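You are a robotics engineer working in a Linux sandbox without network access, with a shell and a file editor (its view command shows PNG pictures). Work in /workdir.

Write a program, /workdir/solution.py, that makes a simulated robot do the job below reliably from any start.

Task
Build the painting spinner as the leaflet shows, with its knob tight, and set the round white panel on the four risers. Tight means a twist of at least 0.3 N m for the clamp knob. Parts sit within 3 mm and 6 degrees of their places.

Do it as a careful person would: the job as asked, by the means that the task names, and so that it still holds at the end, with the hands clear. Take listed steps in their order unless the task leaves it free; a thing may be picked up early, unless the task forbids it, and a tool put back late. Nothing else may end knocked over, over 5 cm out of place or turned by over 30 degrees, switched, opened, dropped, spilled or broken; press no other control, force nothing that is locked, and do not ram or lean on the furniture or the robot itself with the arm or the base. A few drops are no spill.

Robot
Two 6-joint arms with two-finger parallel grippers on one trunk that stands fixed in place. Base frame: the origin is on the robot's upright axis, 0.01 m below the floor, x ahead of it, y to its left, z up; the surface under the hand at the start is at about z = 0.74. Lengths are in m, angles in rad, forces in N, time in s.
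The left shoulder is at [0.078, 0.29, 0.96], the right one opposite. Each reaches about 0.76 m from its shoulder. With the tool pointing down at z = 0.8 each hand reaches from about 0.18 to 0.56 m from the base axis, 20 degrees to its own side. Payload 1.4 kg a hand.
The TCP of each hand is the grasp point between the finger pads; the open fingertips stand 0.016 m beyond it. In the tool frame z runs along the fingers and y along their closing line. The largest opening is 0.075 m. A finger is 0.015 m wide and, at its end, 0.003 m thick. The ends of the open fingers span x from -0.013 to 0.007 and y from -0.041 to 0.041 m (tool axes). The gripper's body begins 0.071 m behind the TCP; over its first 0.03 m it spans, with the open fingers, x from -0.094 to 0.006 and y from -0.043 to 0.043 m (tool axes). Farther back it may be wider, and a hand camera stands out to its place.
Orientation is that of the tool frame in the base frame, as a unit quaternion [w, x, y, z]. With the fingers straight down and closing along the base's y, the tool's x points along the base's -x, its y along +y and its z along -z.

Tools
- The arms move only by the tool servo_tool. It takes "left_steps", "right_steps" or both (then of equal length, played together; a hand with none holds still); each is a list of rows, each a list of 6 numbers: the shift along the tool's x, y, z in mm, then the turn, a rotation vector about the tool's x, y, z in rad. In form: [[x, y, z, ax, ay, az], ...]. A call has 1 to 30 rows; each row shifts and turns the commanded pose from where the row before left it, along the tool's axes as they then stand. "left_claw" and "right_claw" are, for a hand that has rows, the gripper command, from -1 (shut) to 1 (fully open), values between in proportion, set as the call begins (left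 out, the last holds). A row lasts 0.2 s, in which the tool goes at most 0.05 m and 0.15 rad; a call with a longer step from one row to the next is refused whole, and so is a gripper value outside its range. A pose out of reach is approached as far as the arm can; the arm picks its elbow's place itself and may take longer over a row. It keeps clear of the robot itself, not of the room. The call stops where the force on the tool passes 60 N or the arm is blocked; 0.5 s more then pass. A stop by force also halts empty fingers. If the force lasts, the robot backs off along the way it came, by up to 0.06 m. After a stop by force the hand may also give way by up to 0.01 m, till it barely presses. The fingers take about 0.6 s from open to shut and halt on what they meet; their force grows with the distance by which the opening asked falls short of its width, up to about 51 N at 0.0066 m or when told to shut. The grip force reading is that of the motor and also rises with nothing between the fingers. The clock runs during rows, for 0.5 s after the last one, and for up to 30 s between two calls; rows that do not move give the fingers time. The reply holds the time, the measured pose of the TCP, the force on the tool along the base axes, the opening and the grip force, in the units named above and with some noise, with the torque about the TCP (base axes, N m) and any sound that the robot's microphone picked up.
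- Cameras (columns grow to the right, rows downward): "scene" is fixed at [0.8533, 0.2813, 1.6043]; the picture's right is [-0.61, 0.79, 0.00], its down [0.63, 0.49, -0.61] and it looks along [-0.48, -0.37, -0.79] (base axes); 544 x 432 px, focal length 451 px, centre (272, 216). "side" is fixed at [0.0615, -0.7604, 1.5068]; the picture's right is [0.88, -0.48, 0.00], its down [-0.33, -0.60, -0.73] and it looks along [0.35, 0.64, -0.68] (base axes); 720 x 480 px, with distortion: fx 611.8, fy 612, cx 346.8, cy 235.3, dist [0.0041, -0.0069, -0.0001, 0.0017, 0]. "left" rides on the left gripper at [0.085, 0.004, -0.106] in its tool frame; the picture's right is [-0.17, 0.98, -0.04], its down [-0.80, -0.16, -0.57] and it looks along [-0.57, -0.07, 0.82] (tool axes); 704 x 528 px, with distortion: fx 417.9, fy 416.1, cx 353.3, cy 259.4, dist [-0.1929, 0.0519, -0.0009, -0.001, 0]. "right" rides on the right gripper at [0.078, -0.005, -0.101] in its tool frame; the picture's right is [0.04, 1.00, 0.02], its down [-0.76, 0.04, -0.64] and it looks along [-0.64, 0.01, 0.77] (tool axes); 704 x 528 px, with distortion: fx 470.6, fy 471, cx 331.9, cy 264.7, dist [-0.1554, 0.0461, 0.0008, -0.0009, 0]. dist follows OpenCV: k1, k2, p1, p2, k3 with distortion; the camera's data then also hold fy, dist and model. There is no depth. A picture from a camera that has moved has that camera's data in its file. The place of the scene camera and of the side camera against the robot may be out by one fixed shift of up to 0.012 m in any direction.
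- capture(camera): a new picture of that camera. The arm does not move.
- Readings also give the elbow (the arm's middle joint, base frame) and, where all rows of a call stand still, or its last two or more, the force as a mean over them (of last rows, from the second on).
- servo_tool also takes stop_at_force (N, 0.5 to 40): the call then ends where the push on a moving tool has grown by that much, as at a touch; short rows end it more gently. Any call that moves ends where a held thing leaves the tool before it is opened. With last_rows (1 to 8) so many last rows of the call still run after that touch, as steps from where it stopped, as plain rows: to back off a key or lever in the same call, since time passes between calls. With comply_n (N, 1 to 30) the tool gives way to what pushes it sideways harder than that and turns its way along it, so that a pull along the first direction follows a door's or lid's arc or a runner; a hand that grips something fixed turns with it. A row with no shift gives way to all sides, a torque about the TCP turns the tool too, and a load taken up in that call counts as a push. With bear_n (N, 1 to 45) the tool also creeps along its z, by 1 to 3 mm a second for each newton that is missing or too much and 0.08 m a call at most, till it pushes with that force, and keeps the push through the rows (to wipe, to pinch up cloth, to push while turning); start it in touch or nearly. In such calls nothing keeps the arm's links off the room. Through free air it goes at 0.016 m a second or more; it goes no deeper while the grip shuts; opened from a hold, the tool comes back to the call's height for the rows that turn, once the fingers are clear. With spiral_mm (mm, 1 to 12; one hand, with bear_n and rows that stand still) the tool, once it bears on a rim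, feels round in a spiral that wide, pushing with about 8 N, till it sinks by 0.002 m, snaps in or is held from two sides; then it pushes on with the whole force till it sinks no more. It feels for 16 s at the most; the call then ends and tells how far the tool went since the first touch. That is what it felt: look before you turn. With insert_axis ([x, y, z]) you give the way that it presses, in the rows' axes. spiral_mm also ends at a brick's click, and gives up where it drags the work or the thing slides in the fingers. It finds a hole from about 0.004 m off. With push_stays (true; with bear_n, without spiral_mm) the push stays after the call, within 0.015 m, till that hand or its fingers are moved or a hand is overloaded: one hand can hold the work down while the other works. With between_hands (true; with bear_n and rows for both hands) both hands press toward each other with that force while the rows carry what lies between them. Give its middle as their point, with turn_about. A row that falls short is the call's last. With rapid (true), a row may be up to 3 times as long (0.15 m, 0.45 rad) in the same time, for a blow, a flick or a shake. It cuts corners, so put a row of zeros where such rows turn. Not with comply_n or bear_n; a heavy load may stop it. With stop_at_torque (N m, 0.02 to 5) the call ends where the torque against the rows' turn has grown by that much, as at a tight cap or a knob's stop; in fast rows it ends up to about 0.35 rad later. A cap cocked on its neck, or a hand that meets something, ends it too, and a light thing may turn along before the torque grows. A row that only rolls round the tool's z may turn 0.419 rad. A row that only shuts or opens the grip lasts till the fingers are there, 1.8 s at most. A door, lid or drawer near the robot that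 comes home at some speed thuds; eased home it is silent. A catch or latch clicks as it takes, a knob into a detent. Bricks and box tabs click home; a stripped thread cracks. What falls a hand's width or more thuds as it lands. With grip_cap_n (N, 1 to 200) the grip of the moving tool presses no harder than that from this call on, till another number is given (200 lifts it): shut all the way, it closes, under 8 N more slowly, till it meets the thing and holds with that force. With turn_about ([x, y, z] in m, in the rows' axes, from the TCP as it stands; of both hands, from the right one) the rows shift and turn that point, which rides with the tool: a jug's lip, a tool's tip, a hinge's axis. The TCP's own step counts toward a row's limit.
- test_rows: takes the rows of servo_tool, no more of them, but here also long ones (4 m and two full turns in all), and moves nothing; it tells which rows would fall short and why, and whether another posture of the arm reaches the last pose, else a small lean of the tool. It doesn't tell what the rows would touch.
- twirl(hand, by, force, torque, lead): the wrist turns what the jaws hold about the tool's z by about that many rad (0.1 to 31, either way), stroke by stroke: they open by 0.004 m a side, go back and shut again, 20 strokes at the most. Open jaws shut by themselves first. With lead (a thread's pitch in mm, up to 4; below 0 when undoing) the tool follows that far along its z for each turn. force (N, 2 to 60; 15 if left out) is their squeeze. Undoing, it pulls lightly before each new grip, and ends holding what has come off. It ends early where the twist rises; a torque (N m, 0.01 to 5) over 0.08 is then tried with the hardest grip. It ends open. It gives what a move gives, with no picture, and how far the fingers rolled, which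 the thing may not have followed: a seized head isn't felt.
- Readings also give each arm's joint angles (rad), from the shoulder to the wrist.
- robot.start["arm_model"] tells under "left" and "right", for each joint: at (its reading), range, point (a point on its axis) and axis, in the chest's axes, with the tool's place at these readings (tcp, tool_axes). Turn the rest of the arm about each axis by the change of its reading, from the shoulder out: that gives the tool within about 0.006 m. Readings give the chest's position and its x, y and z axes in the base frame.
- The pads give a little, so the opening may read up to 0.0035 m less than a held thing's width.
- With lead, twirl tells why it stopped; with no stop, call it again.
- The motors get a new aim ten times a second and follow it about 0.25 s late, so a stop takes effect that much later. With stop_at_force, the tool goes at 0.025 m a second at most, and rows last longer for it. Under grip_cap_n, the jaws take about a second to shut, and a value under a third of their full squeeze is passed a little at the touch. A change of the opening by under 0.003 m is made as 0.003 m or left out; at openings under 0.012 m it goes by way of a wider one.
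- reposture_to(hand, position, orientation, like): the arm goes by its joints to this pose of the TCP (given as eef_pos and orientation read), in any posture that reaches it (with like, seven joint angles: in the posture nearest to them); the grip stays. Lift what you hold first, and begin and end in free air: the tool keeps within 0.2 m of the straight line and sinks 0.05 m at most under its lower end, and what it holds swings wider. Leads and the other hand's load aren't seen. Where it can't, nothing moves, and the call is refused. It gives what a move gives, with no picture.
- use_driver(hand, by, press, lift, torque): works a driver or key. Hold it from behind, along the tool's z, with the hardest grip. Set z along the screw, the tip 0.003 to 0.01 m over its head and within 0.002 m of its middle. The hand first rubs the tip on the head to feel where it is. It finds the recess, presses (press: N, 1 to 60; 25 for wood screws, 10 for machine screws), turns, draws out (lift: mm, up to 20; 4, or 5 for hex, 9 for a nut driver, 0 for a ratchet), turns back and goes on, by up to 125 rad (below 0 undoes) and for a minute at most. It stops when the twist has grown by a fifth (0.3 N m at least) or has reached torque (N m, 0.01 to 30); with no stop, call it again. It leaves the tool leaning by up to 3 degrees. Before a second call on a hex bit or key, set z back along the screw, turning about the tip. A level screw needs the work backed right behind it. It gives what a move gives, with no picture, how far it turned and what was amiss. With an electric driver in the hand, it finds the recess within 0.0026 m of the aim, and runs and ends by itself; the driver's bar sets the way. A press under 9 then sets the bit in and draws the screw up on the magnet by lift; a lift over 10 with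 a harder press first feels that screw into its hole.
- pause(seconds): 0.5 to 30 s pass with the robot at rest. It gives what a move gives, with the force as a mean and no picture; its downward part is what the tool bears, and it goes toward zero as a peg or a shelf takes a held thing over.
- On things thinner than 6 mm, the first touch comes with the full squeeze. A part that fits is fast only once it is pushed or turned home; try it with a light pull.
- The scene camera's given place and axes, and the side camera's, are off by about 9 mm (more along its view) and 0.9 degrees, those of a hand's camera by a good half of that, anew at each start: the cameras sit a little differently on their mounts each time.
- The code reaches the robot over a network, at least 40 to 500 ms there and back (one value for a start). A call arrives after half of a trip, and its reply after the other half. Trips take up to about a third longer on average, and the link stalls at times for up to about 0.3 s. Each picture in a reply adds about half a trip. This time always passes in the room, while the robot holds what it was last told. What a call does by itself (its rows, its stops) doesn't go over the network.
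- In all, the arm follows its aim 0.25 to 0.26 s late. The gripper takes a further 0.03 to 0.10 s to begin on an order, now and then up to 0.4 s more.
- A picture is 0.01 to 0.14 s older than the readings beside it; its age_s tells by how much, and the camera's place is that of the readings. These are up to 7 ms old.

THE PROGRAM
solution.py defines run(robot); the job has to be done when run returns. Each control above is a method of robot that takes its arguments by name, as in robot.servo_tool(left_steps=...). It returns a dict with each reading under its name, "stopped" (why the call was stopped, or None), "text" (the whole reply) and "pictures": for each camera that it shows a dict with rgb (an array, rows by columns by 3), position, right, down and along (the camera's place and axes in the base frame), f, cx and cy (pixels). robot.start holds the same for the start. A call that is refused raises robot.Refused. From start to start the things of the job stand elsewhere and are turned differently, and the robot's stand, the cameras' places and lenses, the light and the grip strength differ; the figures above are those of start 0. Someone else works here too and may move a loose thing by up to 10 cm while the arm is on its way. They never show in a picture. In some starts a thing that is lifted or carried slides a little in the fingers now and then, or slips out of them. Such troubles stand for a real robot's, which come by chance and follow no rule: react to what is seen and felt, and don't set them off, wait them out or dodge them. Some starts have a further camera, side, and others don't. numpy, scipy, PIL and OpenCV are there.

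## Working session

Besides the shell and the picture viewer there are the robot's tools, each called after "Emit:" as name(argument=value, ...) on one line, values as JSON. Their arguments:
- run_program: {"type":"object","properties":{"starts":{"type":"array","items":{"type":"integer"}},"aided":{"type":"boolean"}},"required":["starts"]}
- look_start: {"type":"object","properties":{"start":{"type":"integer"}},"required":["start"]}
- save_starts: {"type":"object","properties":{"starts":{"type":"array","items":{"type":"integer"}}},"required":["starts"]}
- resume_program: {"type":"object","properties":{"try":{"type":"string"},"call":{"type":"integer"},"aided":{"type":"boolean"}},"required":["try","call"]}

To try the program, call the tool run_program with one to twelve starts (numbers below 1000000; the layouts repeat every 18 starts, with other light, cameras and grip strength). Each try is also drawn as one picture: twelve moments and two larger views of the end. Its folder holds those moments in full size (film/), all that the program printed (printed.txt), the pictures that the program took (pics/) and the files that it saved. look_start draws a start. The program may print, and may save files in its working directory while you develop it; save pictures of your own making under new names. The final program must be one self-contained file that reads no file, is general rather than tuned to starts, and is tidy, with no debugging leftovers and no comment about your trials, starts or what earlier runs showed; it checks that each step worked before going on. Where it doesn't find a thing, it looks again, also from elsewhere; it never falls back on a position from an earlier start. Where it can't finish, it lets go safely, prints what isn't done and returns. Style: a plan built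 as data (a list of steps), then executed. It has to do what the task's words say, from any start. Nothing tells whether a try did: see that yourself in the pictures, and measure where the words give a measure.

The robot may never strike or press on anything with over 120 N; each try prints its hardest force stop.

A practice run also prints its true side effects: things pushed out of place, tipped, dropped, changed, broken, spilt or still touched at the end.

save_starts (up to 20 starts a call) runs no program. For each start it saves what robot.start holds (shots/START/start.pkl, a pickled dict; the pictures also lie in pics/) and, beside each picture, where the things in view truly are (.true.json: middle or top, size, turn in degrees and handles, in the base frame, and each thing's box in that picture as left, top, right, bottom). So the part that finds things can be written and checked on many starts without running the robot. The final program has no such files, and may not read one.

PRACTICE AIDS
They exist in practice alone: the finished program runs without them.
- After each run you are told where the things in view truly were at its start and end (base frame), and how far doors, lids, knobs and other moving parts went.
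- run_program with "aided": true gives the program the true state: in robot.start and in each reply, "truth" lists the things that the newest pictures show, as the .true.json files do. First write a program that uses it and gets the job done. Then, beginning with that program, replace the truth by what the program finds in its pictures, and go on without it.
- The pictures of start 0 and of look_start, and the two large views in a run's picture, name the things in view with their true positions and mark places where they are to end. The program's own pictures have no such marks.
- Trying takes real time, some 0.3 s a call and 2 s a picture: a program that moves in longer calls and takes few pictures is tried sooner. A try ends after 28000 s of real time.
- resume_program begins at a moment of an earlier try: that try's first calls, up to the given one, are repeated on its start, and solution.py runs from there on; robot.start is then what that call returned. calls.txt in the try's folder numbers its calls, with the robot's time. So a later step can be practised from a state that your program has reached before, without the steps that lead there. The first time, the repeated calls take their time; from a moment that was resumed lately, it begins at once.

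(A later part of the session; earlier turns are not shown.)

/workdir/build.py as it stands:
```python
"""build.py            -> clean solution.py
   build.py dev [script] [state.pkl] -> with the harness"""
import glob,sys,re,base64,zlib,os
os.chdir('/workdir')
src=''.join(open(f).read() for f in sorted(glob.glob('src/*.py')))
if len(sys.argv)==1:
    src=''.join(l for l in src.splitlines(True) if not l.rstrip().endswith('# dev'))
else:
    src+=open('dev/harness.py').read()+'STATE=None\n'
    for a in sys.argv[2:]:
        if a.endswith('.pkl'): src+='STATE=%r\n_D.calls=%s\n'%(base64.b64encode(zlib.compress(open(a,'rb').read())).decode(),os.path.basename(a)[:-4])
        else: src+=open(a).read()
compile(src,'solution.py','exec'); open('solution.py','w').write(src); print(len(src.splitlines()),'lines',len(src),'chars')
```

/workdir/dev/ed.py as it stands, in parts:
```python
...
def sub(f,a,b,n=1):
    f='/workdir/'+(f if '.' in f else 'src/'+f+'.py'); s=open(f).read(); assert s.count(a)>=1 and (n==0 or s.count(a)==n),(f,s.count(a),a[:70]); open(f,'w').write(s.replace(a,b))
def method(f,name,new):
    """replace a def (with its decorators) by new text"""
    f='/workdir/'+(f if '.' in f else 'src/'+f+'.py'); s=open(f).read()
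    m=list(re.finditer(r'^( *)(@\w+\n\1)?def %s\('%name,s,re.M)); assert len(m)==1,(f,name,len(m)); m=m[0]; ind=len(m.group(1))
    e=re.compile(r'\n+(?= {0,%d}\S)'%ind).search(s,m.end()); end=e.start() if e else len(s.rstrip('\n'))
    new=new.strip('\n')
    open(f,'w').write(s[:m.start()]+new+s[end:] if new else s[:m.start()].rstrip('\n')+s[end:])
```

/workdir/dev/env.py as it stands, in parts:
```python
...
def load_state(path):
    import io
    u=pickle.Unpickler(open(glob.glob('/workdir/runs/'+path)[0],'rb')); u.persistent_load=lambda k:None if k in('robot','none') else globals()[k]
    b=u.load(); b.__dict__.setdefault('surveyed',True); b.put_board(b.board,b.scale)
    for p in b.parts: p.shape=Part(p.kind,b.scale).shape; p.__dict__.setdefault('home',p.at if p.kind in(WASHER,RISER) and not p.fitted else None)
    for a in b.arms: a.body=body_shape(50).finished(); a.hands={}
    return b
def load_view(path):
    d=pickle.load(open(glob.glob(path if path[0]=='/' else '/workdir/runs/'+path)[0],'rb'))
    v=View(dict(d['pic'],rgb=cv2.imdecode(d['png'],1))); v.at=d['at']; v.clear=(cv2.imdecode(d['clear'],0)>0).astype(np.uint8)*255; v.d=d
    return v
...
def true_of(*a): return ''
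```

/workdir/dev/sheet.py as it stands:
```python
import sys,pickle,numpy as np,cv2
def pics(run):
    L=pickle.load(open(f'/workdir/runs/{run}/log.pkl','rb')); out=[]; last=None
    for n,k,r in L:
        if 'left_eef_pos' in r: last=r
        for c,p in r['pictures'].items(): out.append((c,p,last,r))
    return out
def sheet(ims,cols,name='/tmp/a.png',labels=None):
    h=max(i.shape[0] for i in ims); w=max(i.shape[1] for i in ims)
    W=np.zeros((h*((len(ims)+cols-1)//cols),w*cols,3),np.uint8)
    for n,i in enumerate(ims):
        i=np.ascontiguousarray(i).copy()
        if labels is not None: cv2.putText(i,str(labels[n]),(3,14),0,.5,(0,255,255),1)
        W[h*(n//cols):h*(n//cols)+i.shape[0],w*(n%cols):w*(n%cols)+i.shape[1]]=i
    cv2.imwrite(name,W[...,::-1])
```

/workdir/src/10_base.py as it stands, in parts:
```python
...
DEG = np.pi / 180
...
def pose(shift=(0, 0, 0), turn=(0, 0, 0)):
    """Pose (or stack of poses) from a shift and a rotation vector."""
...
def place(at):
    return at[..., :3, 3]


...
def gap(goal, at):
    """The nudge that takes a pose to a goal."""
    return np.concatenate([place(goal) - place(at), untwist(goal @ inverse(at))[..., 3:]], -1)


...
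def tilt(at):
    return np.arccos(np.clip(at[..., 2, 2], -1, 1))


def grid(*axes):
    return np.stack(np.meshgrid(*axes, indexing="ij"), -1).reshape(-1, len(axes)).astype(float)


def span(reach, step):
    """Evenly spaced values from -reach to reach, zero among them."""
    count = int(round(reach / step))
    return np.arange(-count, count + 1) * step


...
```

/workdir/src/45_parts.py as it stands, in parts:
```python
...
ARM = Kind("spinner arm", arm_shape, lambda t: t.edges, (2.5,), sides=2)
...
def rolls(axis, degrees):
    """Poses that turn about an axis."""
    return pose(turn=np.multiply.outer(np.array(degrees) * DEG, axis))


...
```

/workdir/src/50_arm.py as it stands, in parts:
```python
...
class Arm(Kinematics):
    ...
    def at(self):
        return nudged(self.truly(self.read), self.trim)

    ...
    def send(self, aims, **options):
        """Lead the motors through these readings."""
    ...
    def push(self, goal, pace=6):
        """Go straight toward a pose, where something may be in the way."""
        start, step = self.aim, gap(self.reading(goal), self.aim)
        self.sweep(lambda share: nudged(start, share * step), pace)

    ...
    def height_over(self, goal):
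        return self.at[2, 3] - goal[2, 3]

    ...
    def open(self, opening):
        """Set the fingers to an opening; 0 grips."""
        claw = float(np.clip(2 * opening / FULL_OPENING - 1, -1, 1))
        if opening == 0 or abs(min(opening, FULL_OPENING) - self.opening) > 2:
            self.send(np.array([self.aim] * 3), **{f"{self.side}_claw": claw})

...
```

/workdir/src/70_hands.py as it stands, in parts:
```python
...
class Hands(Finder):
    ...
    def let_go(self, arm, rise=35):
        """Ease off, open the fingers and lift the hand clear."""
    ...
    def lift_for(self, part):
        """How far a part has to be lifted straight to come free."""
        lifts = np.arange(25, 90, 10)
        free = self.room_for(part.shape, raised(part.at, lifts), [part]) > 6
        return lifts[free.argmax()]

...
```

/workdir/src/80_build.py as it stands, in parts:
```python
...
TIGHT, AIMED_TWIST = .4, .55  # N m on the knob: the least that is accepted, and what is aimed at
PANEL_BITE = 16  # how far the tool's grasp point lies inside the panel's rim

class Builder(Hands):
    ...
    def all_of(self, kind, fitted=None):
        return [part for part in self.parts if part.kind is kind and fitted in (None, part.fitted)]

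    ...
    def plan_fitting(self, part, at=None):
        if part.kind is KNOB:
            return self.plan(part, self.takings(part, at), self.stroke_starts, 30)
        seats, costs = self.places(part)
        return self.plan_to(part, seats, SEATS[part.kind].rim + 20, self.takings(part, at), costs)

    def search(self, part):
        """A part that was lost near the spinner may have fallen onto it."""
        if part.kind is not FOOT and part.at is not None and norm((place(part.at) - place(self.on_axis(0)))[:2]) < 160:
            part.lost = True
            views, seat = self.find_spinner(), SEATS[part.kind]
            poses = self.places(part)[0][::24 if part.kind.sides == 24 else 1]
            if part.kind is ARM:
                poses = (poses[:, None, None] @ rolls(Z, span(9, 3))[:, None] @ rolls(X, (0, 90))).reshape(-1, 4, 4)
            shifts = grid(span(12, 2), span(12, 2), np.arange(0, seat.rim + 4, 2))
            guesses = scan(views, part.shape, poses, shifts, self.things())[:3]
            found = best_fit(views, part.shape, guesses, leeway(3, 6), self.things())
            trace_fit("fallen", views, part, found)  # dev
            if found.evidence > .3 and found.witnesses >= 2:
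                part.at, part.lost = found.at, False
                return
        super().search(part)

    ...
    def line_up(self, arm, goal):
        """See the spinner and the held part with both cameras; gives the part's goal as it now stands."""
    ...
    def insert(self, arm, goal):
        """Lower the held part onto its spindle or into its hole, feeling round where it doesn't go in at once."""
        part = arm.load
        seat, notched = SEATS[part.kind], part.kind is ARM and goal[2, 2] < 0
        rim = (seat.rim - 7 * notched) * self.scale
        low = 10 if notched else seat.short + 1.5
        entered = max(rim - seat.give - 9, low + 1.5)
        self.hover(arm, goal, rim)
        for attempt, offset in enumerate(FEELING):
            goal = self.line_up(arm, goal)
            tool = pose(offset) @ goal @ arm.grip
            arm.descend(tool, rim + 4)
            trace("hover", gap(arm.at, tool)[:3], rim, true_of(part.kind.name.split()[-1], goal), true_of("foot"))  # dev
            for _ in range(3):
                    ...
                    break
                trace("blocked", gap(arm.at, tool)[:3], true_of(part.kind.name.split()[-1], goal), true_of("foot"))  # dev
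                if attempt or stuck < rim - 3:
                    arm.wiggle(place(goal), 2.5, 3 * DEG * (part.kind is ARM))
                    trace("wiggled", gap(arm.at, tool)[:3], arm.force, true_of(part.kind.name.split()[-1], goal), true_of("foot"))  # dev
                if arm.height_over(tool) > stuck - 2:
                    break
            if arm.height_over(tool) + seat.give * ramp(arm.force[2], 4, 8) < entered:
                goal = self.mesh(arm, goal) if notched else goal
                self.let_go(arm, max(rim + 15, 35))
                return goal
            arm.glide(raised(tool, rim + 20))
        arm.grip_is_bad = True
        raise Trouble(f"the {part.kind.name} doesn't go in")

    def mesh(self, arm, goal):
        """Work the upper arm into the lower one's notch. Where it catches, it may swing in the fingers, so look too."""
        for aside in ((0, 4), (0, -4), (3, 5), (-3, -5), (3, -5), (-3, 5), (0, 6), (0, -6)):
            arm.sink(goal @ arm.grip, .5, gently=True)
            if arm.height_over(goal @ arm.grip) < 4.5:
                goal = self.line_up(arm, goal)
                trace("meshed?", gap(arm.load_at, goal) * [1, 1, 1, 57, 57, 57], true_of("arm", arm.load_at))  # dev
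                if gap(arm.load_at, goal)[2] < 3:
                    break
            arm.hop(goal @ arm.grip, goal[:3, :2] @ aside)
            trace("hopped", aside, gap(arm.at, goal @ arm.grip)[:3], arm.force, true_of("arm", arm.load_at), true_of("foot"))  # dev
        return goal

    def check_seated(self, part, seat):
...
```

```bash
cd /workdir && for r in runs/03[4-7]_*; do echo "$r: $(grep -c hopped $r/trace.txt)"; done 2>/dev/null | tr '\n' ' '; echo; for r in runs/03[4-7]_*; do if grep -q hopped $r/trace.txt; then echo == $r; W=150 dev/tr $(basename $r) | grep -B2 -A1 "hopped" | grep "sink\|hopped\|meshed" | head -12; fi; done; cat dev/t_fallen.py
```

```text
runs/034_start161: 2 runs/035_start172: 2 runs/036_start166: 5 runs/037_start173: 8 runs/037_start174: 4 runs/037_start175: 1 runs/037_start176: 0 runs/037_start177: 4 runs/037_start178: 0 runs/037_start180: 3 runs/037_start181: 2 runs/037_start183: 1 runs/037_start186: 7 runs/037_start187: 0 runs/037_start188: 8 
== runs/034_start161
245 sink 4.56 0 [-.48 .76 6.24] [0. .6 2.6]
246 sink 2.56 .72 [-.66 .77 5.56] [-.9 -.8 7.3]
251 hopped (0, 4) [-.39 .36 5.94] [-1.7 -.2 4.2] ar(427 -199 861 y-119 t179) fo(427 -200 792 y-96 t0)
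256 hopped (0, -4) [-.04 .76 3.29] [2.8 .7 -1.] ar(427 -201 858 y-119 t180) fo(427 -200 792 y-96 t0)
257 sink 2.62 0 [.07 .66 2.49] [-.3 .1 -.3]
== runs/035_start172
267 sink 5.49 0 [.11 -1.22 6.11] [-1.8 1.7 -.9]
268 sink 3.49 0 [.12 -1.21 5.83] [2.1 .4 4.1]
273 hopped (0, 4) [.72 .15 6.34] [-2.8 .8 -1.2] ar(469 -57 858 y94 t180) fo(469 -56 790 y-89 t0)
274 sink 2.46 .00 [.83 .35 5.92] [-.2 .2 2.5]
275 sink .46 1.36 [-.67 -1.47 4.55] [2.6 .6 5.7]
280 hopped (0, -4) [.08 -.71 1.32] [2.9 -1.5 -.9] ar(469 -56 852 y94 t180) fo(469 -56 790 y-89 t0)
281 sink .21 0 [.21 -.2 .43] [2. -1.1 -.8]
== runs/036_start166
355 meshed? [.3 .02 6.58 1.19 -1.01 .69] ar(526 -83 847 y-110 t179)
360 hopped (0, 4) [-.3 1.04 5.6] [-3. -2.5 .8] ar(525 -82 847 y-111 t179) fo(525 -84 779 y-91 t0)
361 sink -.33 .00 [-.28 1.22 5.09] [-2.2 -1.3 4.4]
366 hopped (0, -4) [1.15 .44 5.1] [.9 -1.5 3.6] ar(526 -83 847 y-111 t178) fo(525 -84 779 y-91 t0)
371 hopped (3, 5) [.33 .34 5.21] [-1.9 -.5 -1.3] ar(525 -83 847 y-111 t179) fo(525 -84 779 y-91 t0)
372 sink 1.20 .00 [-.18 .92 4.61] [1.1 -.3 4.5]
377 hopped (-3, -5) [1.12 .73 5.11] [1.5 -.8 3.7] ar(526 -83 847 y-111 t178) fo(525 -84 779 y-91 t0)
382 hopped (3, -5) [.06 1.02 3.29] [1.3 -.2 -.3] ar(525 -82 845 y-111 t178) fo(525 -84 779 y-91 t0)
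383 sink 1.64 0 [.26 1.23 2.59] [1.4 -.3 -.7]
== runs/037_start173
274 sink 9.06 .00 [-.84 -.54 11.96] [-.1 .3 .2]
275 sink 7.06 .00 [-.44 -.75 10.55] [-.8 -.4 5.8]
280 hopped (0, 4) [5.01 2. 12.45] [-.6 1. 6.9] ar(499 -76 856 y-19 t178) fo(492 -80 780 y-90 t0)
285 hopped (0, -4) [3.5 -1.35 12.7] [-2.2 -2.6 2.6] ar(498 -82 856 y-19 t179) fo(492 -80 780 y-90 t0)
286 sink 7.91 .00 [3.41 -1.15 12.4] [-2.4 -1.5 4.5]
291 hopped (3, 5) [4.01 .33 12.98] [.6 2.4 3.9] ar(498 -78 856 y-19 t179) fo(492 -80 780 y-90 t0)
296 hopped (-3, -5) [3.51 -1.35 12.91] [-1.2 -1. .1] ar(499 -82 856 y-19 t179) fo(492 -80 780 y-90 t0)
297 sink 8.89 .00 [4.4 -1.55 12.8] [-.2 .2 2.9]
298 sink 6.89 .64 [4.9 -2.34 11.89] [-3. -1.2 6.5]
303 hopped (3, -5) [-.83 -1.82 10.78] [-2.8 -1.3 2.2] ar(493 -81 853 y-19 t180) fo(492 -80 780 y-90 t0)
304 sink 6.86 .00 [-.82 -2.41 10.28] [-3.6 -1.5 5.]
309 hopped (-3, 5) [7.19 1.59 12.12] [-.2 .2 6.2] ar(502 -77 857 y-19 t178) fo(492 -80 780 y-90 t0)
== runs/037_start174
374 sink 3.98 0 [-.3 .3 5.19] [-2. -1.1 3.2]
375 sink 1.98 0 [-.2 .4 4.79] [-2.4 -1.4 6.]
380 hopped (0, 4) [.61 .1 4.79] [-.5 -.5 6.8] ar(572 -89 862 y37 t180) fo(570 -89 796 y-95 t0)
385 hopped (0, -4) [.41 .3 4.6] [-3.1 -3.3 3.7] ar(571 -87 862 y37 t180) fo(570 -89 796 y-95 t0)
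386 sink 1.76 0 [-.09 .8 4.3] [-3.2 -1.6 5.7]
388 meshed? [-.1 .41 6.4 .19 -.44 .03] ar(571 -87 862 y37 t180)
393 hopped (3, 5) [2.73 .31 6.27] [-1.2 -.5 5.9] ar(574 -87 862 y37 t180) fo(572 -88 796 y-95 t0)
398 hopped (-3, -5) [2.33 .21 4.68] [-1.8 -1. -1.1] ar(573 -86 860 y37 t180) fo(573 -87 796 y-95 t0)
399 sink 3.07 0 [2.24 .3 3.57] [-.4 -.6 .6]
== runs/037_start175
250 sink 1.20 .00 [.43 1.58 5.23] [1.2 -1.2 2.7]
251 sink -.80 1.68 [.13 2.17 4.73] [.1 -1.3 4.7]
256 hopped (0, 4) [1.03 1.4 4.32] [-1.6 -.5 -.2] ar(509 -70 853 y-110 t180) fo(508 -71 788 y-92 t0)
257 sink -.57 .00 [.56 1.79 2.51] [-.1 -.1 -.6]
== runs/037_start177
273 sink 8.64 0 [.2 .18 11.41] [-1. -.1 3.]
274 sink 6.64 1.04 [.31 .17 10.51] [-2.8 -.9 3.9]
279 hopped (0, 4) [4.35 3.48 10.62] [.4 .9 4.7] ar(478 -77 857 y159 t177) fo(473 -81 782 y-91 t0)
284 hopped (0, -4) [.4 -.83 10.37] [-2.6 -1.2 -.3] ar(474 -83 856 y159 t177) fo(473 -81 782 y-91 t0)
285 sink 6.75 .00 [-.05 -.17 7.93] [-1.1 -2.1 -.4]
291 meshed? [.23 -.19 6.81 -.98 -2.7 -.08] ar(474 -81 848 y159 t177)
296 hopped (3, 5) [.35 .61 2.76] [-.8 1.2 4.3] ar(474 -80 847 y159 t177) fo(473 -81 782 y-91 t0)
298 meshed? [-.06 .55 5.16 -1.07 -2.68 .49] ar(474 -80 847 y159 t177)
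303 hopped (-3, -5) [-.77 1.8 .7] [1.1 .4 -.6] ar(474 -81 842 y158 t179) fo(473 -81 782 y-91 t0)
304 sink -1.83 0 [-.06 1.89 -.28] [-2.8 -.9 .2]
== runs/037_start180
332 sink 6.38 0 [-.5 .54 5.8] [-.4 -.3 2.5]
333 sink 4.38 0 [-.29 .03 5.4] [0. .7 6.8]
338 hopped (0, 4) [.3 -.65 5.11] [.5 .9 5.6] ar(465 -158 862 y151 t180) fo(464 -158 796 y-85 t0)
339 sink 2.69 0 [.31 -.77 3.93] [.7 1.9 7.9]
341 meshed? [.59 .45 6.62 -.63 -.99 .36] ar(465 -158 863 y151 t179)
346 hopped (0, -4) [-.99 .52 6.68] [-1.9 -.4 4.4] ar(465 -159 862 y151 t180) fo(464 -158 796 y-85 t0)
351 hopped (3, 5) [-.68 .23 4.03] [1.4 1.3 -.1] ar(464 -158 859 y151 t179) fo(464 -158 796 y-85 t0)
352 sink 3.49 0 [.33 -.4 2.85] [1. 1. .5]
== runs/037_start181
257 sink 3.13 0 [.74 -.07 5.22] [-1.5 -.5 1.1]
258 sink 1.13 .00 [.45 .12 4.84] [-1.3 -1. 7.]
263 hopped (0, 4) [-.65 .32 4.76] [-1.7 -.8 5.6] ar(404 -86 844 y-101 t180) fo(405 -86 779 y-89 t0)
268 hopped (0, -4) [.87 .23 1.98] [1.5 .2 -.6] ar(405 -86 840 y-101 t179) fo(405 -86 779 y-89 t0)
269 sink 1.56 0 [-.02 .69 .56] [1. 1.2 .4]
== runs/037_start183
303 meshed? [-.21 -.21 5.95 -.04 0 .11] ar(391 -38 855 y80 t179)
308 hopped (0, 4) [0 -.19 1.88] [2.2 -1.6 0.] ar(392 -38 850 y79 t179) fo(392 -38 789 y-90 t0)
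309 sink 2.74 0 [-.3 -.46 .88] [2.3 -1.1 1.7]
== runs/037_start186
281 sink 10.10 0 [-.29 .11 11.63] [-.5 -.5 1.]
282 sink 8.10 .00 [.31 .01 10.85] [-2. 1.2 6.]
287 hopped (0, 4) [3.06 -1.97 11.87] [-2.3 -1.2 5.1] ar(463 -157 857 y-31 t178) fo(457 -153 782 y-95 t0)
292 hopped (0, -4) [4.61 -.07 12.43] [-.2 2.7 6.4] ar(463 -153 856 y-31 t179) fo(457 -153 782 y-95 t0)
297 hopped (3, 5) [2.36 -1.27 13.32] [-.3 -.7 .8] ar(462 -156 856 y-31 t179) fo(457 -153 782 y-95 t0)
298 sink 9.37 .00 [2.67 -1.37 12.62] [-1.5 .2 3.7]
303 hopped (-3, -5) [3.02 1.43 12.79] [-.5 1.6 3.9] ar(462 -151 856 y-31 t179) fo(457 -153 782 y-95 t0)
308 hopped (3, -5) [4.69 1.54 13.49] [2.9 1.4 1.7] ar(463 -152 856 y-31 t179) fo(457 -153 782 y-95 t0)
309 sink 9.68 .00 [4.79 1.23 12.62] [.6 2.1 4.9]
314 hopped (-3, 5) [.09 -.47 12.56] [-2.7 -.6 -.6] ar(459 -155 856 y-31 t179) fo(457 -153 782 y-95 t0)
315 sink 8.97 .00 [-.2 -.48 11.66] [-1.8 -.9 2.2]
322 meshed? [-.1 -.9 6.12 -.55 -.96 -.21] ar(458 -154 847 y-31 t179)
== runs/037_start188
298 sink 11.83 0 [-1.19 -.25 12.66] [-1. .1 .6]
299 sink 9.83 0 [-.59 -.76 11.27] [-1. .8 4.6]
304 hopped (0, 4) [-1.29 .43 11.35] [-2.4 -1.4 1.6] ar(510 -126 860 y161 t180) fo(509 -125 789 y-88 t0)
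305 sink 8.38 0 [-1.29 -.17 10.85] [-2.7 .2 4.5]
310 hopped (0, -4) [2.19 1.39 11.42] [1.2 1.3 4.3] ar(513 -122 863 y161 t177) fo(509 -125 789 y-88 t0)
315 hopped (3, 5) [-1.11 -2.15 11.08] [-2.3 -1.6 2.3] ar(510 -129 863 y161 t177) fo(509 -125 789 y-88 t0)
316 sink 8.18 0 [-1. -1.17 10.17] [-.8 -.4 1.3]
317 sink 6.18 .00 [-.79 -1.58 8.87] [-2.8 -.5 3.6]
322 hopped (-3, -5) [2.63 2.06 8.82] [-.1 2.4 3.8] ar(513 -122 863 y161 t175) fo(509 -125 789 y-88 t0)
327 hopped (3, -5) [4.12 2.06 9.42] [2.5 1.9 1.3] ar(515 -123 863 y161 t175) fo(509 -125 789 y-88 t0)
328 sink 5.81 .00 [4.42 1.95 8.62] [-.3 1.1 4.7]
333 hopped (-3, 5) [-.65 -.99 7.37] [-3. -.6 2.5] ar(510 -126 861 y161 t176) fo(509 -125 789 y-88 t0)
"""t_fallen.py word lie_deg seeds... : planning from random fallen poses"""
__name__='x'
exec(open('/workdir/dev/fake.py').read())
ORDER=[COLLAR,BEARING,SHIELD,HUB,ARM,ARM,WASHER,KNOB,RISER,RISER,RISER,RISER]
def fallen(word,lie,seed):
    g=np.random.default_rng(seed); s=[x for x in range(18) if x!=7][seed%17]; b=state(s); kind=NAMES[word]
    n=g.choice([i for i,k in enumerate(ORDER) if k is kind])
    for k in ORDER[:n]:
        p=b.all_of(k,False)[0]; S,c=b.places(p); p.at=S[np.argmin(c+g.random(len(S)))]; p.fitted=True
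    p=b.all_of(kind,False)[0]
    for _ in range(200):
        pt=place(p.at)+g.random()*(place(b.board)-place(p.at))+g.normal(size=3)*(25 if kind is ARM else 45)
        l=carry(inverse(b.board),pt[None])[0]/b.scale; on=((l>BOARD_LOW)&(l<BOARD_HIGH))[:2].all()
        at=p.resting(pose(pt,g.random()*6.28*Z)@rolls(X,lie),b.floors(p)[0 if on else 1])
        if min(p.shape.apart(raised(at,1)[None],*t)[0] for t in b.things([p]))>0 and b.room_shape.distance(carry(inverse(b.board),place(at)[None]))[0]>0: break
    else: return None,None,None
    p.at=at; return b,p,n
if sys.argv[0].endswith('t_fallen.py'):
  for seed in map(int,sys.argv[3:]):
    b,p,n=fallen(sys.argv[1],float(sys.argv[2]),seed)
    if b is None: continue
    l=(carry(inverse(b.board),place(p.at)[None])[0]/b.scale).round()[:2]; t0=time.time(); LOG.clear()
    ok=go(b,PLAN[n+1:n+2]); print(sys.argv[1],sys.argv[2],seed,l,'OK' if ok else 'FAIL',' '.join(x.strip()[:50] for x in LOG[:7]),'%.0fs'%(time.time()-t0),flush=True)
```

```bash
cd /workdir && cat dev/ed.py && cat dev/harness.py && ls runs/037_start177/states runs/037_start186/states runs/037_start188/states | tr '\n' ' '
```

```text
import re
def sub(f,a,b,n=1):
    f='/workdir/'+(f if '.' in f else 'src/'+f+'.py'); s=open(f).read(); assert s.count(a)>=1 and (n==0 or s.count(a)==n),(f,s.count(a),a[:70]); open(f,'w').write(s.replace(a,b))
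def method(f,name,new):
    """replace a def (with its decorators) by new text"""
    f='/workdir/'+(f if '.' in f else 'src/'+f+'.py'); s=open(f).read()
    m=list(re.finditer(r'^( *)(@\w+\n\1)?def %s\('%name,s,re.M)); assert len(m)==1,(f,name,len(m)); m=m[0]; ind=len(m.group(1))
    e=re.compile(r'\n+(?= {0,%d}\S)'%ind).search(s,m.end()); end=e.start() if e else len(s.rstrip('\n'))
    new=new.strip('\n')
    open(f,'w').write(s[:m.start()]+new+s[end:] if new else s[:m.start()].rstrip('\n')+s[end:])

# ================================================================ development harness
import pickle as _pk, time as _tm, os as _os, traceback as _tb
np.set_printoptions(precision=2,suppress=True,linewidth=220)
class _D: calls=0; t=0; n=0; truth={}; f=None; last=None; bench=None; w0=_tm.time()
def trace(*a):
    if _D.f is None: _D.f=open('trace.txt','a')
    print('%d t%.0f'%(_D.calls,_D.t),*[('%.2f'%x if isinstance(x,float) else str(x).replace('\n','')) for x in a],file=_D.f,flush=True)
def _show(v,items,z=1):
    im=cv2.resize(v.image.clip(0,255).astype(np.uint8),None,fx=z,fy=z,interpolation=cv2.INTER_CUBIC)
    for it in items:
        for u in v.outline(*it)[1]: cv2.circle(im,tuple(np.round(((u+.5)*z-.5)*16).astype(int).tolist()),11,(0,255,0),-1,cv2.LINE_AA,4)
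    return im
def trace_view(b,v,f,g):
    _D.bench=b
    trace('view',v.arm.side[0],'sc %.2f n%d'%(f.score,f.count),'chg %.1f %.2f'%(norm(g[:3]),norm(g[3:])/DEG),'trim %.1f %.2f'%(norm(v.arm.trim[:3]),norm(v.arm.trim[3:])/DEG),'s%.4f'%b.scale)
    if not hasattr(v,'call'): v.call=_D.calls; v.pic=_D.pic
    _os.makedirs('views',exist_ok=True)
    _pk.dump(dict(pic={k:x for k,x in v.pic.items() if k!='rgb'},png=cv2.imencode('.png',v.pic['rgb'])[1],at=v.at,clear=cv2.imencode('.png',v.clear.astype(np.uint8))[1],board=b.board,scale=b.scale,side=v.arm.side,lens=v.arm.lens,read=v.read,grip=v.arm.grip,parts=[(p.kind.name,p.at,p is v.arm.load) for p in b.parts]),open('views/%04d.pkl'%v.call,'wb'))
def trace_fit(tag,views,part,f,*more):
    _D.n+=1; _os.makedirs('fits',exist_ok=True)
    trace('fit#%d'%_D.n,tag,part.kind.name,'sc %.2f n%d'%(f.score,f.count),place(f.at).round(1),'tilt %.1f'%(tilt(f.at)/DEG),*[np.array(m).T.ravel() for m in more])
    v=views[-1]; p=place(f.at); z=float(np.clip(260/(2*min(part.shape.size*1.5+8,130)*v.focal[0]/norm(place(v.at)-p)),.37,4)); u=v.project(p[None])[0]
    im=cv2.getRectSubPix(_show(v,[(part.shape,f.at)],z),(260,260),tuple((np.clip(u,130/z,np.maximum(130/z,np.array(v.image.shape[1::-1])-130/z))*z).tolist()))[::-1,::-1].copy()
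    cv2.putText(im,'%d c%d %s %.2f'%(_D.n,_D.calls,tag,f.score),(3,14),0,.5,(0,255,255),1); cv2.imwrite('fits/%03d.jpg'%_D.n,im[...,::-1])
def true_of(word,at=None):
    ts=[t for t in _D.last.get('truth',[]) if word in t['name']]
    if at is not None: ts=sorted(ts,key=lambda t:norm(np.array(t['centre'])*1e3-place(at))+abs(t['tilt']-tilt(at)/DEG)*(word=='arm'))[:1]
    return ' '.join('%s(%.0f %.0f %.0f y%.0f t%d)'%(word[:2],*np.array(t['centre'])*1e3,t['yaw'],t['tilt']) for t in ts)
class _Pk(_pk.Pickler):
    def persistent_id(s,o):
        if isinstance(o,_Robot): return 'robot'
        if isinstance(o,View): return 'none'
        if isinstance(o,Kind) or (isinstance(o,type) and globals().get(o.__name__) is o and o is not Rotation): return [k for k,v in globals().items() if v is o][0]
def checkpoint(b,tag=''):
    _os.makedirs('states',exist_ok=True)
    for a in b.arms: a.hands={}
    b.tag=tag
    with open('states/%d.pkl'%_D.calls,'wb') as f: _Pk(f,2).dump(b)
    trace('CHECKPOINT',tag,'wall %.0f cpu %.0f rss %d'%(_tm.time()-_D.w0,_tm.process_time(),__import__('resource').getrusage(0).ru_maxrss>>10))
def restore(robot,blob):
    import io,base64,zlib
    u=_pk.Unpickler(io.BytesIO(zlib.decompress(base64.b64decode(blob)))); u.persistent_load=lambda k:robot if k=='robot' else None if k=='none' else globals()[k]
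    b=u.load()
    for a in b.arms:
        if 'left_eef_pos' in robot.start: old=a.read; a.note(robot.start); trace('restored',gap(old,a.read))
    b.put_board(b.board,b.scale)
    for a in b.arms: a.body=body_shape(50).finished()
    for p in b.parts: p.shape=Part(p.kind,b.scale).shape; p.__dict__.setdefault('home',p.at if p.kind in(WASHER,RISER) and not p.fitted else None)
    return b
class _Robot:
    def __init__(s,r): s.r=r; s.start=r.start; s.Refused=r.Refused; _D.last=r.start
    def __getattr__(s,n):
        def call(**k):
            r=getattr(s.r,n)(**k); _D.calls+=1; _D.t=r.get('time_s',_D.t)
            if 'truth' in r:
                _D.last=r
                for t in r['truth']: _D.truth[t['name'],tuple(np.round(t['centre'],2))]=t
            if n=='servo_tool':
                with open('servo.pkl','ab') as f: _pk.dump((_D.calls,k,{a:r[a] for a in r if a not in('text','truth','pictures')}),f)
            if n=='capture': _D.pic=r['pictures'][k['camera']]
            odd=[(a,r[a]) for a in r if not a.startswith(('left_','right_','chest','left joints','right joints')) and a not in('text','time_s','truth','pictures') and r[a]]
            if odd: trace('ODD',odd)
            extra=[l for l in r.get('text','').split('\n') if l.split(':')[0] not in r and n!='capture' and l.strip()]
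            if extra: trace('TEXT',extra)
            return r
        return call
def resume(robot):
    b=restore(robot,STATE); n=getattr(b,'done',0)
    if getattr(b,'tag','')=='trouble': b.recover()
    for step in PLAN[n:STOP]:
        if not carry_out(b,*step): print('Not done',step[0]); break
        b.done=n=n+1; checkpoint(b,step[0])
    b.finish()
STOP=None
runs/037_start177/states: 125.pkl 160.pkl 165.pkl 209.pkl 245.pkl 310.pkl 341.pkl 525.pkl 554.pkl 57.pkl 584.pkl 623.pkl 667.pkl 676.pkl 712.pkl 93.pkl  runs/037_start186/states: 150.pkl 186.pkl 221.pkl 254.pkl 335.pkl 364.pkl 50.pkl 520.pkl 549.pkl 579.pkl 613.pkl 657.pkl 666.pkl 704.pkl 86.pkl  runs/037_start188/states: 110.pkl 142.pkl 199.pkl 213.pkl 267.pkl 353.pkl 385.pkl 43.pkl 544.pkl 574.pkl 607.pkl 641.pkl 687.pkl 695.pkl 730.pkl 77.pkl 
```

```bash
cd /workdir && cat > /tmp/e.py <<'EOF'
exec(open('/workdir/dev/ed.py').read())
method('50_arm','hop','''
    def hop(self, goal, aside, highest):
        """Drag to one side, lift a little up to a height over a pose, and come down from the other side."""
        low = self.height_over(goal) - .6 * self.lag
        self.send(pose(np.outer((.7, 1.2), aside)) @ self.aim)
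        for across, up in ((1.2, 5), (-1, 6), (-1, 0), (0, 0)):
            self.push(pose(across * aside + min(low + up, highest) * Z) @ goal, 4)
''')
sub('80_build','''                goal = self.mesh(arm, goal) if notched else goal
                self.let_go(arm, max(rim + 15, 35))
                return goal
''','''                goal = self.mesh(arm, goal) if notched else goal
                if not notched or gap(arm.load_at, goal)[2] < ON_STUD:
                    self.let_go(arm, max(rim + 15, 35))
                    return goal
''')
sub('80_build','low = 10 if notched else','low = ON_STUD if notched else')
sub('80_build','''                if gap(arm.load_at, goal)[2] < 3:
                    break
            arm.hop(goal @ arm.grip, goal[:3, :2] @ aside)
''','''                if gap(arm.load_at, goal)[2] < 3:
                    return goal
            arm.hop(goal @ arm.grip, goal[:3, :2] @ aside, ON_STUD)
''')
sub('80_build','''true_of("arm", arm.load_at), true_of("foot"))  # dev
        return goal
''','''true_of("arm", arm.load_at), true_of("foot"))  # dev
        return self.line_up(arm, goal)
''')
sub('80_build','''PANEL_BITE = 16 ''','''ON_STUD = 10  # up to this height over its seat, the upper arm stays on the stud
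PANEL_BITE = 16 ''')
sub('80_build','''                poses = (poses[:, None, None] @ rolls(Z, span(9, 3))[:, None] @ rolls(X, (0, 90))).reshape(-1, 4, 4)
''','''                yaw, pitch, roll = np.vstack([grid(span(9, 3), [0], (0, 90)), grid(span(3, 3), span(42, 2), [0])]).T
                poses = np.concatenate(poses[:len(poses) // 2, None] @ rolls(Z, yaw) @ rolls(Y, pitch) @ rolls(X, roll))
''')
EOF
python /tmp/e.py && awk 'length>120 && !/# dev$/' src/*.py; cat > /tmp/t.py <<'EOF'
exec(open('/workdir/dev/env.py').read())
b=load_state('037_start173/states/332.pkl')
part=b.all_of(ARM,False)[0]; part.lost=True
views=[load_view('037_start173/views/%04d.pkl'%c) for c in (341,343,345)]
b.find_spinner=lambda: views
def trace_fit(tag,v,p,f,*a): print(tag,f.score,f.count,f.witnesses,place(f.at),tilt(f.at)/DEG)
t=time.time(); b.search(part); print(time.time()-t, part.lost)
t=time.time(); p=b.plan_fitting(part); print(p.cost,p.arm and p.arm.side,time.time()-t)
print(place(p.grip), 180-tilt(part.at@p.grip)/DEG, 180-tilt(p.goal@p.grip)/DEG, b.lift_for(part))
EOF
OMP_NUM_THREADS=1 python /tmp/t.py
```

```text
fallen 0.40516897560235865 837 3 [502.84 -86.33 858.5 ] 146.3244890140486
5.544257164001465 False
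7.187398282470651 right 0.4744436740875244
[-56.84   0.    -9.93] 14.36085412535968 48.0 25
```

```bash
cd /workdir && cat /tmp/s7.py; python build.py dev runs/037_start173/states/246.pkl /tmp/s7.py
```

```text
STOP=7
2685 lines 273463 chars
```

Emit:
resume_program(try="037_start173", call=246, aided=true)

```text
start 173: the program ran to its end; ended at 510 s after 50 calls; force stops 0; side effects: none; picture: runs/038_start173/film.png
truly, at the start (base frame, m): spacer collar middle [0.355, -0.119, 0.746], turned 135.0 degrees; ball bearing middle [0.427, 0.232, 0.744], turned -151.0 degrees; drip shield middle [0.542, 0.34, 0.738], turned 85.0 degrees; spinner hub middle [0.378, -0.034, 0.768], turned 121.0 degrees; wide washer middle [0.456, 0.185, 0.753], turned 89.0 degrees; spinner arm middle [0.469, 0.044, 0.745], turned -169.0 degrees; spinner arm middle [0.46, 0.129, 0.745], turned 19.0 degrees; panel riser middle [0.377, -0.217, 0.767], turned 128.0 degrees; panel riser middle [0.429, -0.217, 0.767], turned -118.0 degrees; panel riser middle [0.481, -0.217, 0.767], turned -132.0 degrees; panel riser middle [0.534, -0.218, 0.767], turned -53.0 degrees; round painting panel middle [0.516, -0.347, 0.797], turned -170.0 degrees; clamp knob middle [0.362, 0.236, 0.747], turned 145.0 degrees; spinner foot middle [0.492, -0.08, 0.78], turned -90.0 degrees; spinner work board middle [0.482, -0.08, 0.757], turned -90.0 degrees
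truly, at the end (base frame, m): spacer collar middle [0.492, -0.08, 0.769], turned -72.0 degrees; ball bearing middle [0.492, -0.08, 0.782], turned -124.0 degrees; drip shield middle [0.492, -0.08, 0.793], turned -49.0 degrees; spinner hub middle [0.492, -0.08, 0.827], turned 71.0 degrees; wide washer middle [0.456, 0.185, 0.753], turned 89.0 degrees; spinner arm middle [0.493, -0.08, 0.84], turned -109.0 degrees; spinner arm middle [0.493, -0.08, 0.84], turned -19.0 degrees; panel riser middle [0.377, -0.217, 0.767], turned 128.0 degrees; panel riser middle [0.429, -0.217, 0.767], turned -118.0 degrees; panel riser middle [0.481, -0.217, 0.767], turned -132.0 degrees; panel riser middle [0.534, -0.218, 0.767], turned -53.0 degrees; round painting panel middle [0.516, -0.347, 0.797], turned -170.0 degrees; clamp knob middle [0.362, 0.236, 0.747], turned 145.0 degrees; spinner work board middle [0.482, -0.08, 0.757], turned -90.0 degrees; spinner foot middle [0.492, -0.08, 0.78], turned -90.0 degrees
```

```bash
cd /workdir; W=170 dev/tr 038_start173 | grep "sink\|hop\|mesh\|seated\|TROU"; python build.py dev runs/037_start188/states/267.pkl /tmp/s7.py
```

```text
272 sink 18.00 0 [-.26 -.44 18.34] [.5 .1 .2]
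273 sink 16.00 0 [.75 -.66 15.93] [.4 .7 .3]
274 sink 14.00 0 [.07 -.76 14.33] [.8 .5 -.6]
275 sink 12.00 0 [.18 -1.36 12.83] [.1 .5 1.2]
276 sink 10.00 0 [.28 -1.46 12.03] [-1.6 -.4 4.5]
278 sink 8.00 0 [.74 -1.48 6.43] [.5 1.2 -.1]
279 sink 6.00 0 [.94 -1.19 6.03] [0. 1.6 3.9]
280 sink 4.00 0 [.55 -1.39 5.43] [-2. 1.8 9.]
285 hopped (0, 4) [.28 -.81 2.04] [.7 1.4 -.6] ar(493 -80 841 y-19 t179) fo(492 -80 780 y-90 t0)
286 sink 2.61 0 [.19 -.42 .93] [1.2 1.1 0.]
287 sink .61 0 [.69 -.53 -.09] [.2 1.4 3.3]
289 meshed? [-.32 .33 -.07 .21 -.07 -.38] ar(493 -80 840 y-19 t180)
293 fit#5 seated spinner arm sc .58 n594 [495.4 -83. 844.] tilt 179.9 [-.09 .02 -.11 .05 -.11 -0.] ['ar(493 -80 840 y-19 t180)']
2685 lines 277191 chars
```

Emit:
resume_program(try="037_start188", call=267, aided=true)

```text
start 188: the program ran to its end; ended at 557 s after 66 calls; force stops 0; side effects: none; picture: runs/039_start188/film.png
truly, at the start (base frame, m): spacer collar middle [0.325, -0.049, 0.747], turned 143.0 degrees; ball bearing middle [0.641, 0.129, 0.754], turned 103.0 degrees; drip shield middle [0.484, 0.183, 0.753], turned -170.0 degrees; spinner hub middle [0.553, 0.349, 0.757], turned -14.0 degrees; wide washer middle [0.465, 0.133, 0.763], turned 95.0 degrees; spinner arm middle [0.502, -0.021, 0.755], turned -171.0 degrees; spinner arm middle [0.485, 0.07, 0.755], turned 169.0 degrees; panel riser middle [0.401, -0.262, 0.775], turned 142.0 degrees; panel riser middle [0.451, -0.26, 0.775], turned -20.0 degrees; panel riser middle [0.502, -0.259, 0.775], turned 89.0 degrees; panel riser middle [0.553, -0.258, 0.775], turned 26.0 degrees; round painting panel middle [0.514, -0.423, 0.805], turned -100.0 degrees; clamp knob middle [0.476, 0.293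, 0.741], turned -155.0 degrees; spinner work board middle [0.499, -0.125, 0.766], turned -89.0 degrees
truly, at the end (base frame, m): spacer collar middle [0.509, -0.125, 0.778], turned 55.0 degrees; ball bearing middle [0.509, -0.125, 0.791], turned 79.0 degrees; drip shield middle [0.509, -0.125, 0.801], turned -123.0 degrees; spinner hub middle [0.509, -0.125, 0.834], turned -20.0 degrees; wide washer middle [0.465, 0.133, 0.763], turned 95.0 degrees; spinner arm middle [0.51, -0.125, 0.847], turned -110.0 degrees; spinner arm middle [0.509, -0.125, 0.847], turned 160.0 degrees; panel riser middle [0.401, -0.262, 0.775], turned 142.0 degrees; panel riser middle [0.451, -0.26, 0.775], turned -20.0 degrees; panel riser middle [0.502, -0.259, 0.775], turned 89.0 degrees; panel riser middle [0.553, -0.258, 0.775], turned 26.0 degrees; round painting panel middle [0.514, -0.423, 0.805], turned -100.0 degrees; clamp knob middle [0.476, 0.293, 0.741], turned -155.0 degrees; spinner work board middle [0.499, -0.125, 0.766], turned -89.0 degrees; spinner foot middle [0.509, -0.125, 0.789], turned -88.0 degrees
```

```bash
cd /workdir; W=170 dev/tr 039_start188 | grep "sink\|hop\|mesh\|seated\|TROU\|wigg"; python build.py dev runs/037_start186/states/254.pkl /tmp/s7.py
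```

```text
290 sink 16.36 0 [.11 1.13 15.46] [.8 .3 .5]
291 sink 14.36 0 [.21 .73 15.26] [.1 .3 -.1]
292 sink 12.36 0 [.41 .02 13.57] [-.6 .3 .5]
293 sink 10.36 0 [.61 -.08 13.17] [-1. 1.4 1.7]
294 sink 8.36 .24 [.45 .39 9.78] [-.4 0. .9]
295 sink 6.37 0 [-.25 .58 8.57] [0. -.8 -.4]
296 sink 4.37 .00 [-.14 .25 6.17] [-.2 -.6 .3]
297 sink 2.37 .00 [.36 -.46 5.18] [-1.2 -.2 4.9]
302 hopped (0, 4) [-.07 -.75 5.67] [-2.4 -.9 1.5] ar(510 -126 853 y160 t180) fo(509 -125 789 y-88 t0)
303 sink 1.50 .00 [.05 -.55 5.08] [-4. -1.5 2.2]
304 sink -.50 .00 [.06 -1.07 3.69] [-3.2 -.9 5.1]
306 meshed? [-.12 -.71 6.17 -.46 -.73 .57] ar(510 -126 853 y160 t179)
311 hopped (0, -4) [.53 .58 4.85] [-.9 1.5 4.2] ar(510 -124 854 y160 t178) fo(509 -125 789 y-88 t0)
316 hopped (3, 5) [-.8 -.01 5.25] [-3.4 -.7 -1.2] ar(510 -126 854 y160 t178) fo(509 -125 789 y-88 t0)
317 sink 1.46 .00 [-.38 -.31 4.56] [-3.1 -.1 4.3]
322 hopped (-3, -5) [.25 -.04 2.46] [1.9 1.7 -.3] ar(510 -125 851 y160 t177) fo(509 -125 789 y-88 t0)
323 sink .73 0 [-.04 -.45 .67] [-.5 .9 -.1]
324 sink -1.27 0 [-.23 -.16 -.34] [-.4 .7 -.3]
326 meshed? [-.21 -.24 2.02 -1.11 -2.82 -.02] ar(510 -126 849 y160 t177)
330 fit#6 seated spinner arm sc .57 n601 [512.4 -131.2 849.5] tilt 179.9 [-.37 -.06 -.18 .02 -.11 -.01] ['ar(509 -125 847 y160 t180)']
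2685 lines 273939 chars
```

Emit:
resume_program(try="037_start186", call=254, aided=true)

```text
start 186: the program ran to its end; ended at 603 s after 51 calls; force stops 0; side effects: none; picture: runs/040_start186/film.png
truly, at the start (base frame, m): spacer collar middle [0.569, 0.182, 0.749], turned 20.0 degrees; ball bearing middle [0.635, 0.103, 0.743], turned -57.0 degrees; drip shield middle [0.436, 0.243, 0.746], turned -17.0 degrees; spinner hub middle [0.577, 0.236, 0.77], turned 156.0 degrees; wide washer middle [0.443, 0.109, 0.756], turned -116.0 degrees; spinner arm middle [0.45, -0.04, 0.748], turned -179.0 degrees; spinner arm middle [0.479, 0.026, 0.748], turned -7.0 degrees; panel riser middle [0.335, -0.277, 0.769], turned 143.0 degrees; panel riser middle [0.386, -0.282, 0.769], turned -147.0 degrees; panel riser middle [0.437, -0.286, 0.769], turned -39.0 degrees; panel riser middle [0.488, -0.29, 0.769], turned -157.0 degrees; round painting panel middle [0.417, -0.446, 0.798], turned -71.0 degrees; clamp knob middle [0.305, -0.157, 0.749], turned -161.0 degrees; spinner foot middle [0.457, -0.152, 0.782], turned -95.0 degrees; spinner work board middle [0.448, -0.152, 0.76], turned -95.0 degrees
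truly, at the end (base frame, m): spacer collar middle [0.458, -0.153, 0.771], turned -80.0 degrees; ball bearing middle [0.458, -0.152, 0.784], turned -20.0 degrees; drip shield middle [0.457, -0.152, 0.794], turned -106.0 degrees; spinner hub middle [0.458, -0.153, 0.828], turned 150.0 degrees; wide washer middle [0.443, 0.109, 0.756], turned -116.0 degrees; spinner arm middle [0.458, -0.153, 0.841], turned -119.0 degrees; spinner arm middle [0.458, -0.153, 0.841], turned -29.0 degrees; panel riser middle [0.335, -0.277, 0.769], turned 143.0 degrees; panel riser middle [0.386, -0.282, 0.769], turned -147.0 degrees; panel riser middle [0.437, -0.286, 0.769], turned -39.0 degrees; panel riser middle [0.488, -0.29, 0.769], turned -157.0 degrees; round painting panel middle [0.417, -0.446, 0.798], turned -71.0 degrees; clamp knob middle [0.305, -0.157, 0.749], turned -161.0 degrees; spinner work board middle [0.448, -0.152, 0.76], turned -95.0 degrees; spinner foot middle [0.457, -0.153, 0.782], turned -95.0 degrees
```

```bash
cd /workdir; W=170 dev/tr 040_start186 | grep "sink\|hop\|mesh\|seated\|TROU\|wigg"; python build.py dev runs/037_start173/states/332.pkl /tmp/s7.py
```

```text
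279 sink 18.08 0 [-1.09 -.01 18.28] [-.7 -1. .5]
280 sink 16.08 0 [-1.56 -.23 15.68] [-.4 .1 .1]
281 sink 14.08 0 [-1.85 -.14 14.68] [.5 0. .8]
282 sink 12.08 0 [-1.33 -.44 13.08] [-.4 .4 2.]
283 sink 10.08 0 [-1.11 -.26 10.97] [-.8 .2 1.]
284 sink 8.08 0 [-1.39 .01 8.08] [.5 -.7 .8]
285 sink 6.07 0 [-1.18 -.81 6.29] [-.2 .5 .5]
286 sink 4.07 0 [-.98 -.52 5.2] [-1.5 -.6 2.]
287 sink 2.07 0 [-.97 -.52 4.42] [-2.8 -.9 5.6]
289 meshed? [.01 -.17 5.89 -.16 -.21 -.64] ar(459 -153 847 y-30 t180)
294 hopped (0, 4) [-.35 -.59 2.02] [-1.5 -.3 -1.5] ar(458 -153 842 y-29 t179) fo(457 -153 782 y-95 t0)
295 sink 2.13 0 [-.72 -.4 1.02] [-1. .1 -.1]
296 sink .13 0 [-.13 -.1 .22] [-1.8 .2 1.9]
298 meshed? [-.03 -.36 -.49 -.03 .18 -.56] ar(458 -153 841 y-29 t179)
302 fit#6 seated spinner arm sc .62 n697 [454.2 -154.2 845.7] tilt 179.7 [-.05 -.2 -.21 -.31 .14 -.02] ['ar(458 -153 841 y-29 t180)']
2685 lines 278951 chars
```

Emit:
resume_program(try="037_start173", call=332, aided=true)

```text
start 173: the program ran to its end; ended at 695 s after 78 calls; force stops 0; side effects: none; picture: runs/041_start173/film.png
truly, at the start (base frame, m): spacer collar middle [0.355, -0.119, 0.746], turned 135.0 degrees; ball bearing middle [0.427, 0.232, 0.744], turned -151.0 degrees; drip shield middle [0.542, 0.34, 0.738], turned 85.0 degrees; spinner hub middle [0.378, -0.034, 0.768], turned 121.0 degrees; wide washer middle [0.456, 0.185, 0.753], turned 89.0 degrees; spinner arm middle [0.469, 0.044, 0.745], turned -169.0 degrees; spinner arm middle [0.46, 0.129, 0.745], turned 19.0 degrees; panel riser middle [0.377, -0.217, 0.767], turned 128.0 degrees; panel riser middle [0.429, -0.217, 0.767], turned -118.0 degrees; panel riser middle [0.481, -0.217, 0.767], turned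 -132.0 degrees; panel riser middle [0.534, -0.218, 0.767], turned -53.0 degrees; round painting panel middle [0.516, -0.347, 0.797], turned -170.0 degrees; clamp knob middle [0.362, 0.236, 0.747], turned 145.0 degrees; spinner foot middle [0.492, -0.08, 0.78], turned -90.0 degrees; spinner work board middle [0.482, -0.08, 0.757], turned -90.0 degrees
truly, at the end (base frame, m): spacer collar middle [0.492, -0.08, 0.769], turned -71.0 degrees; ball bearing middle [0.492, -0.08, 0.782], turned -124.0 degrees; drip shield middle [0.492, -0.08, 0.793], turned -49.0 degrees; spinner hub middle [0.492, -0.08, 0.827], turned 73.0 degrees; wide washer middle [0.456, 0.185, 0.753], turned 89.0 degrees; spinner arm middle [0.493, -0.08, 0.84], turned -107.0 degrees; spinner arm middle [0.493, -0.08, 0.84], turned -17.0 degrees; panel riser middle [0.377, -0.217, 0.767], turned 128.0 degrees; panel riser middle [0.429, -0.217, 0.767], turned -118.0 degrees; panel riser middle [0.481, -0.217, 0.767], turned -132.0 degrees; panel riser middle [0.534, -0.218, 0.767], turned -53.0 degrees; round painting panel middle [0.516, -0.347, 0.797], turned -170.0 degrees; clamp knob middle [0.362, 0.236, 0.747], turned 145.0 degrees; spinner work board middle [0.483, -0.08, 0.757], turned -90.0 degrees; spinner foot middle [0.492, -0.08, 0.78], turned -90.0 degrees
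```

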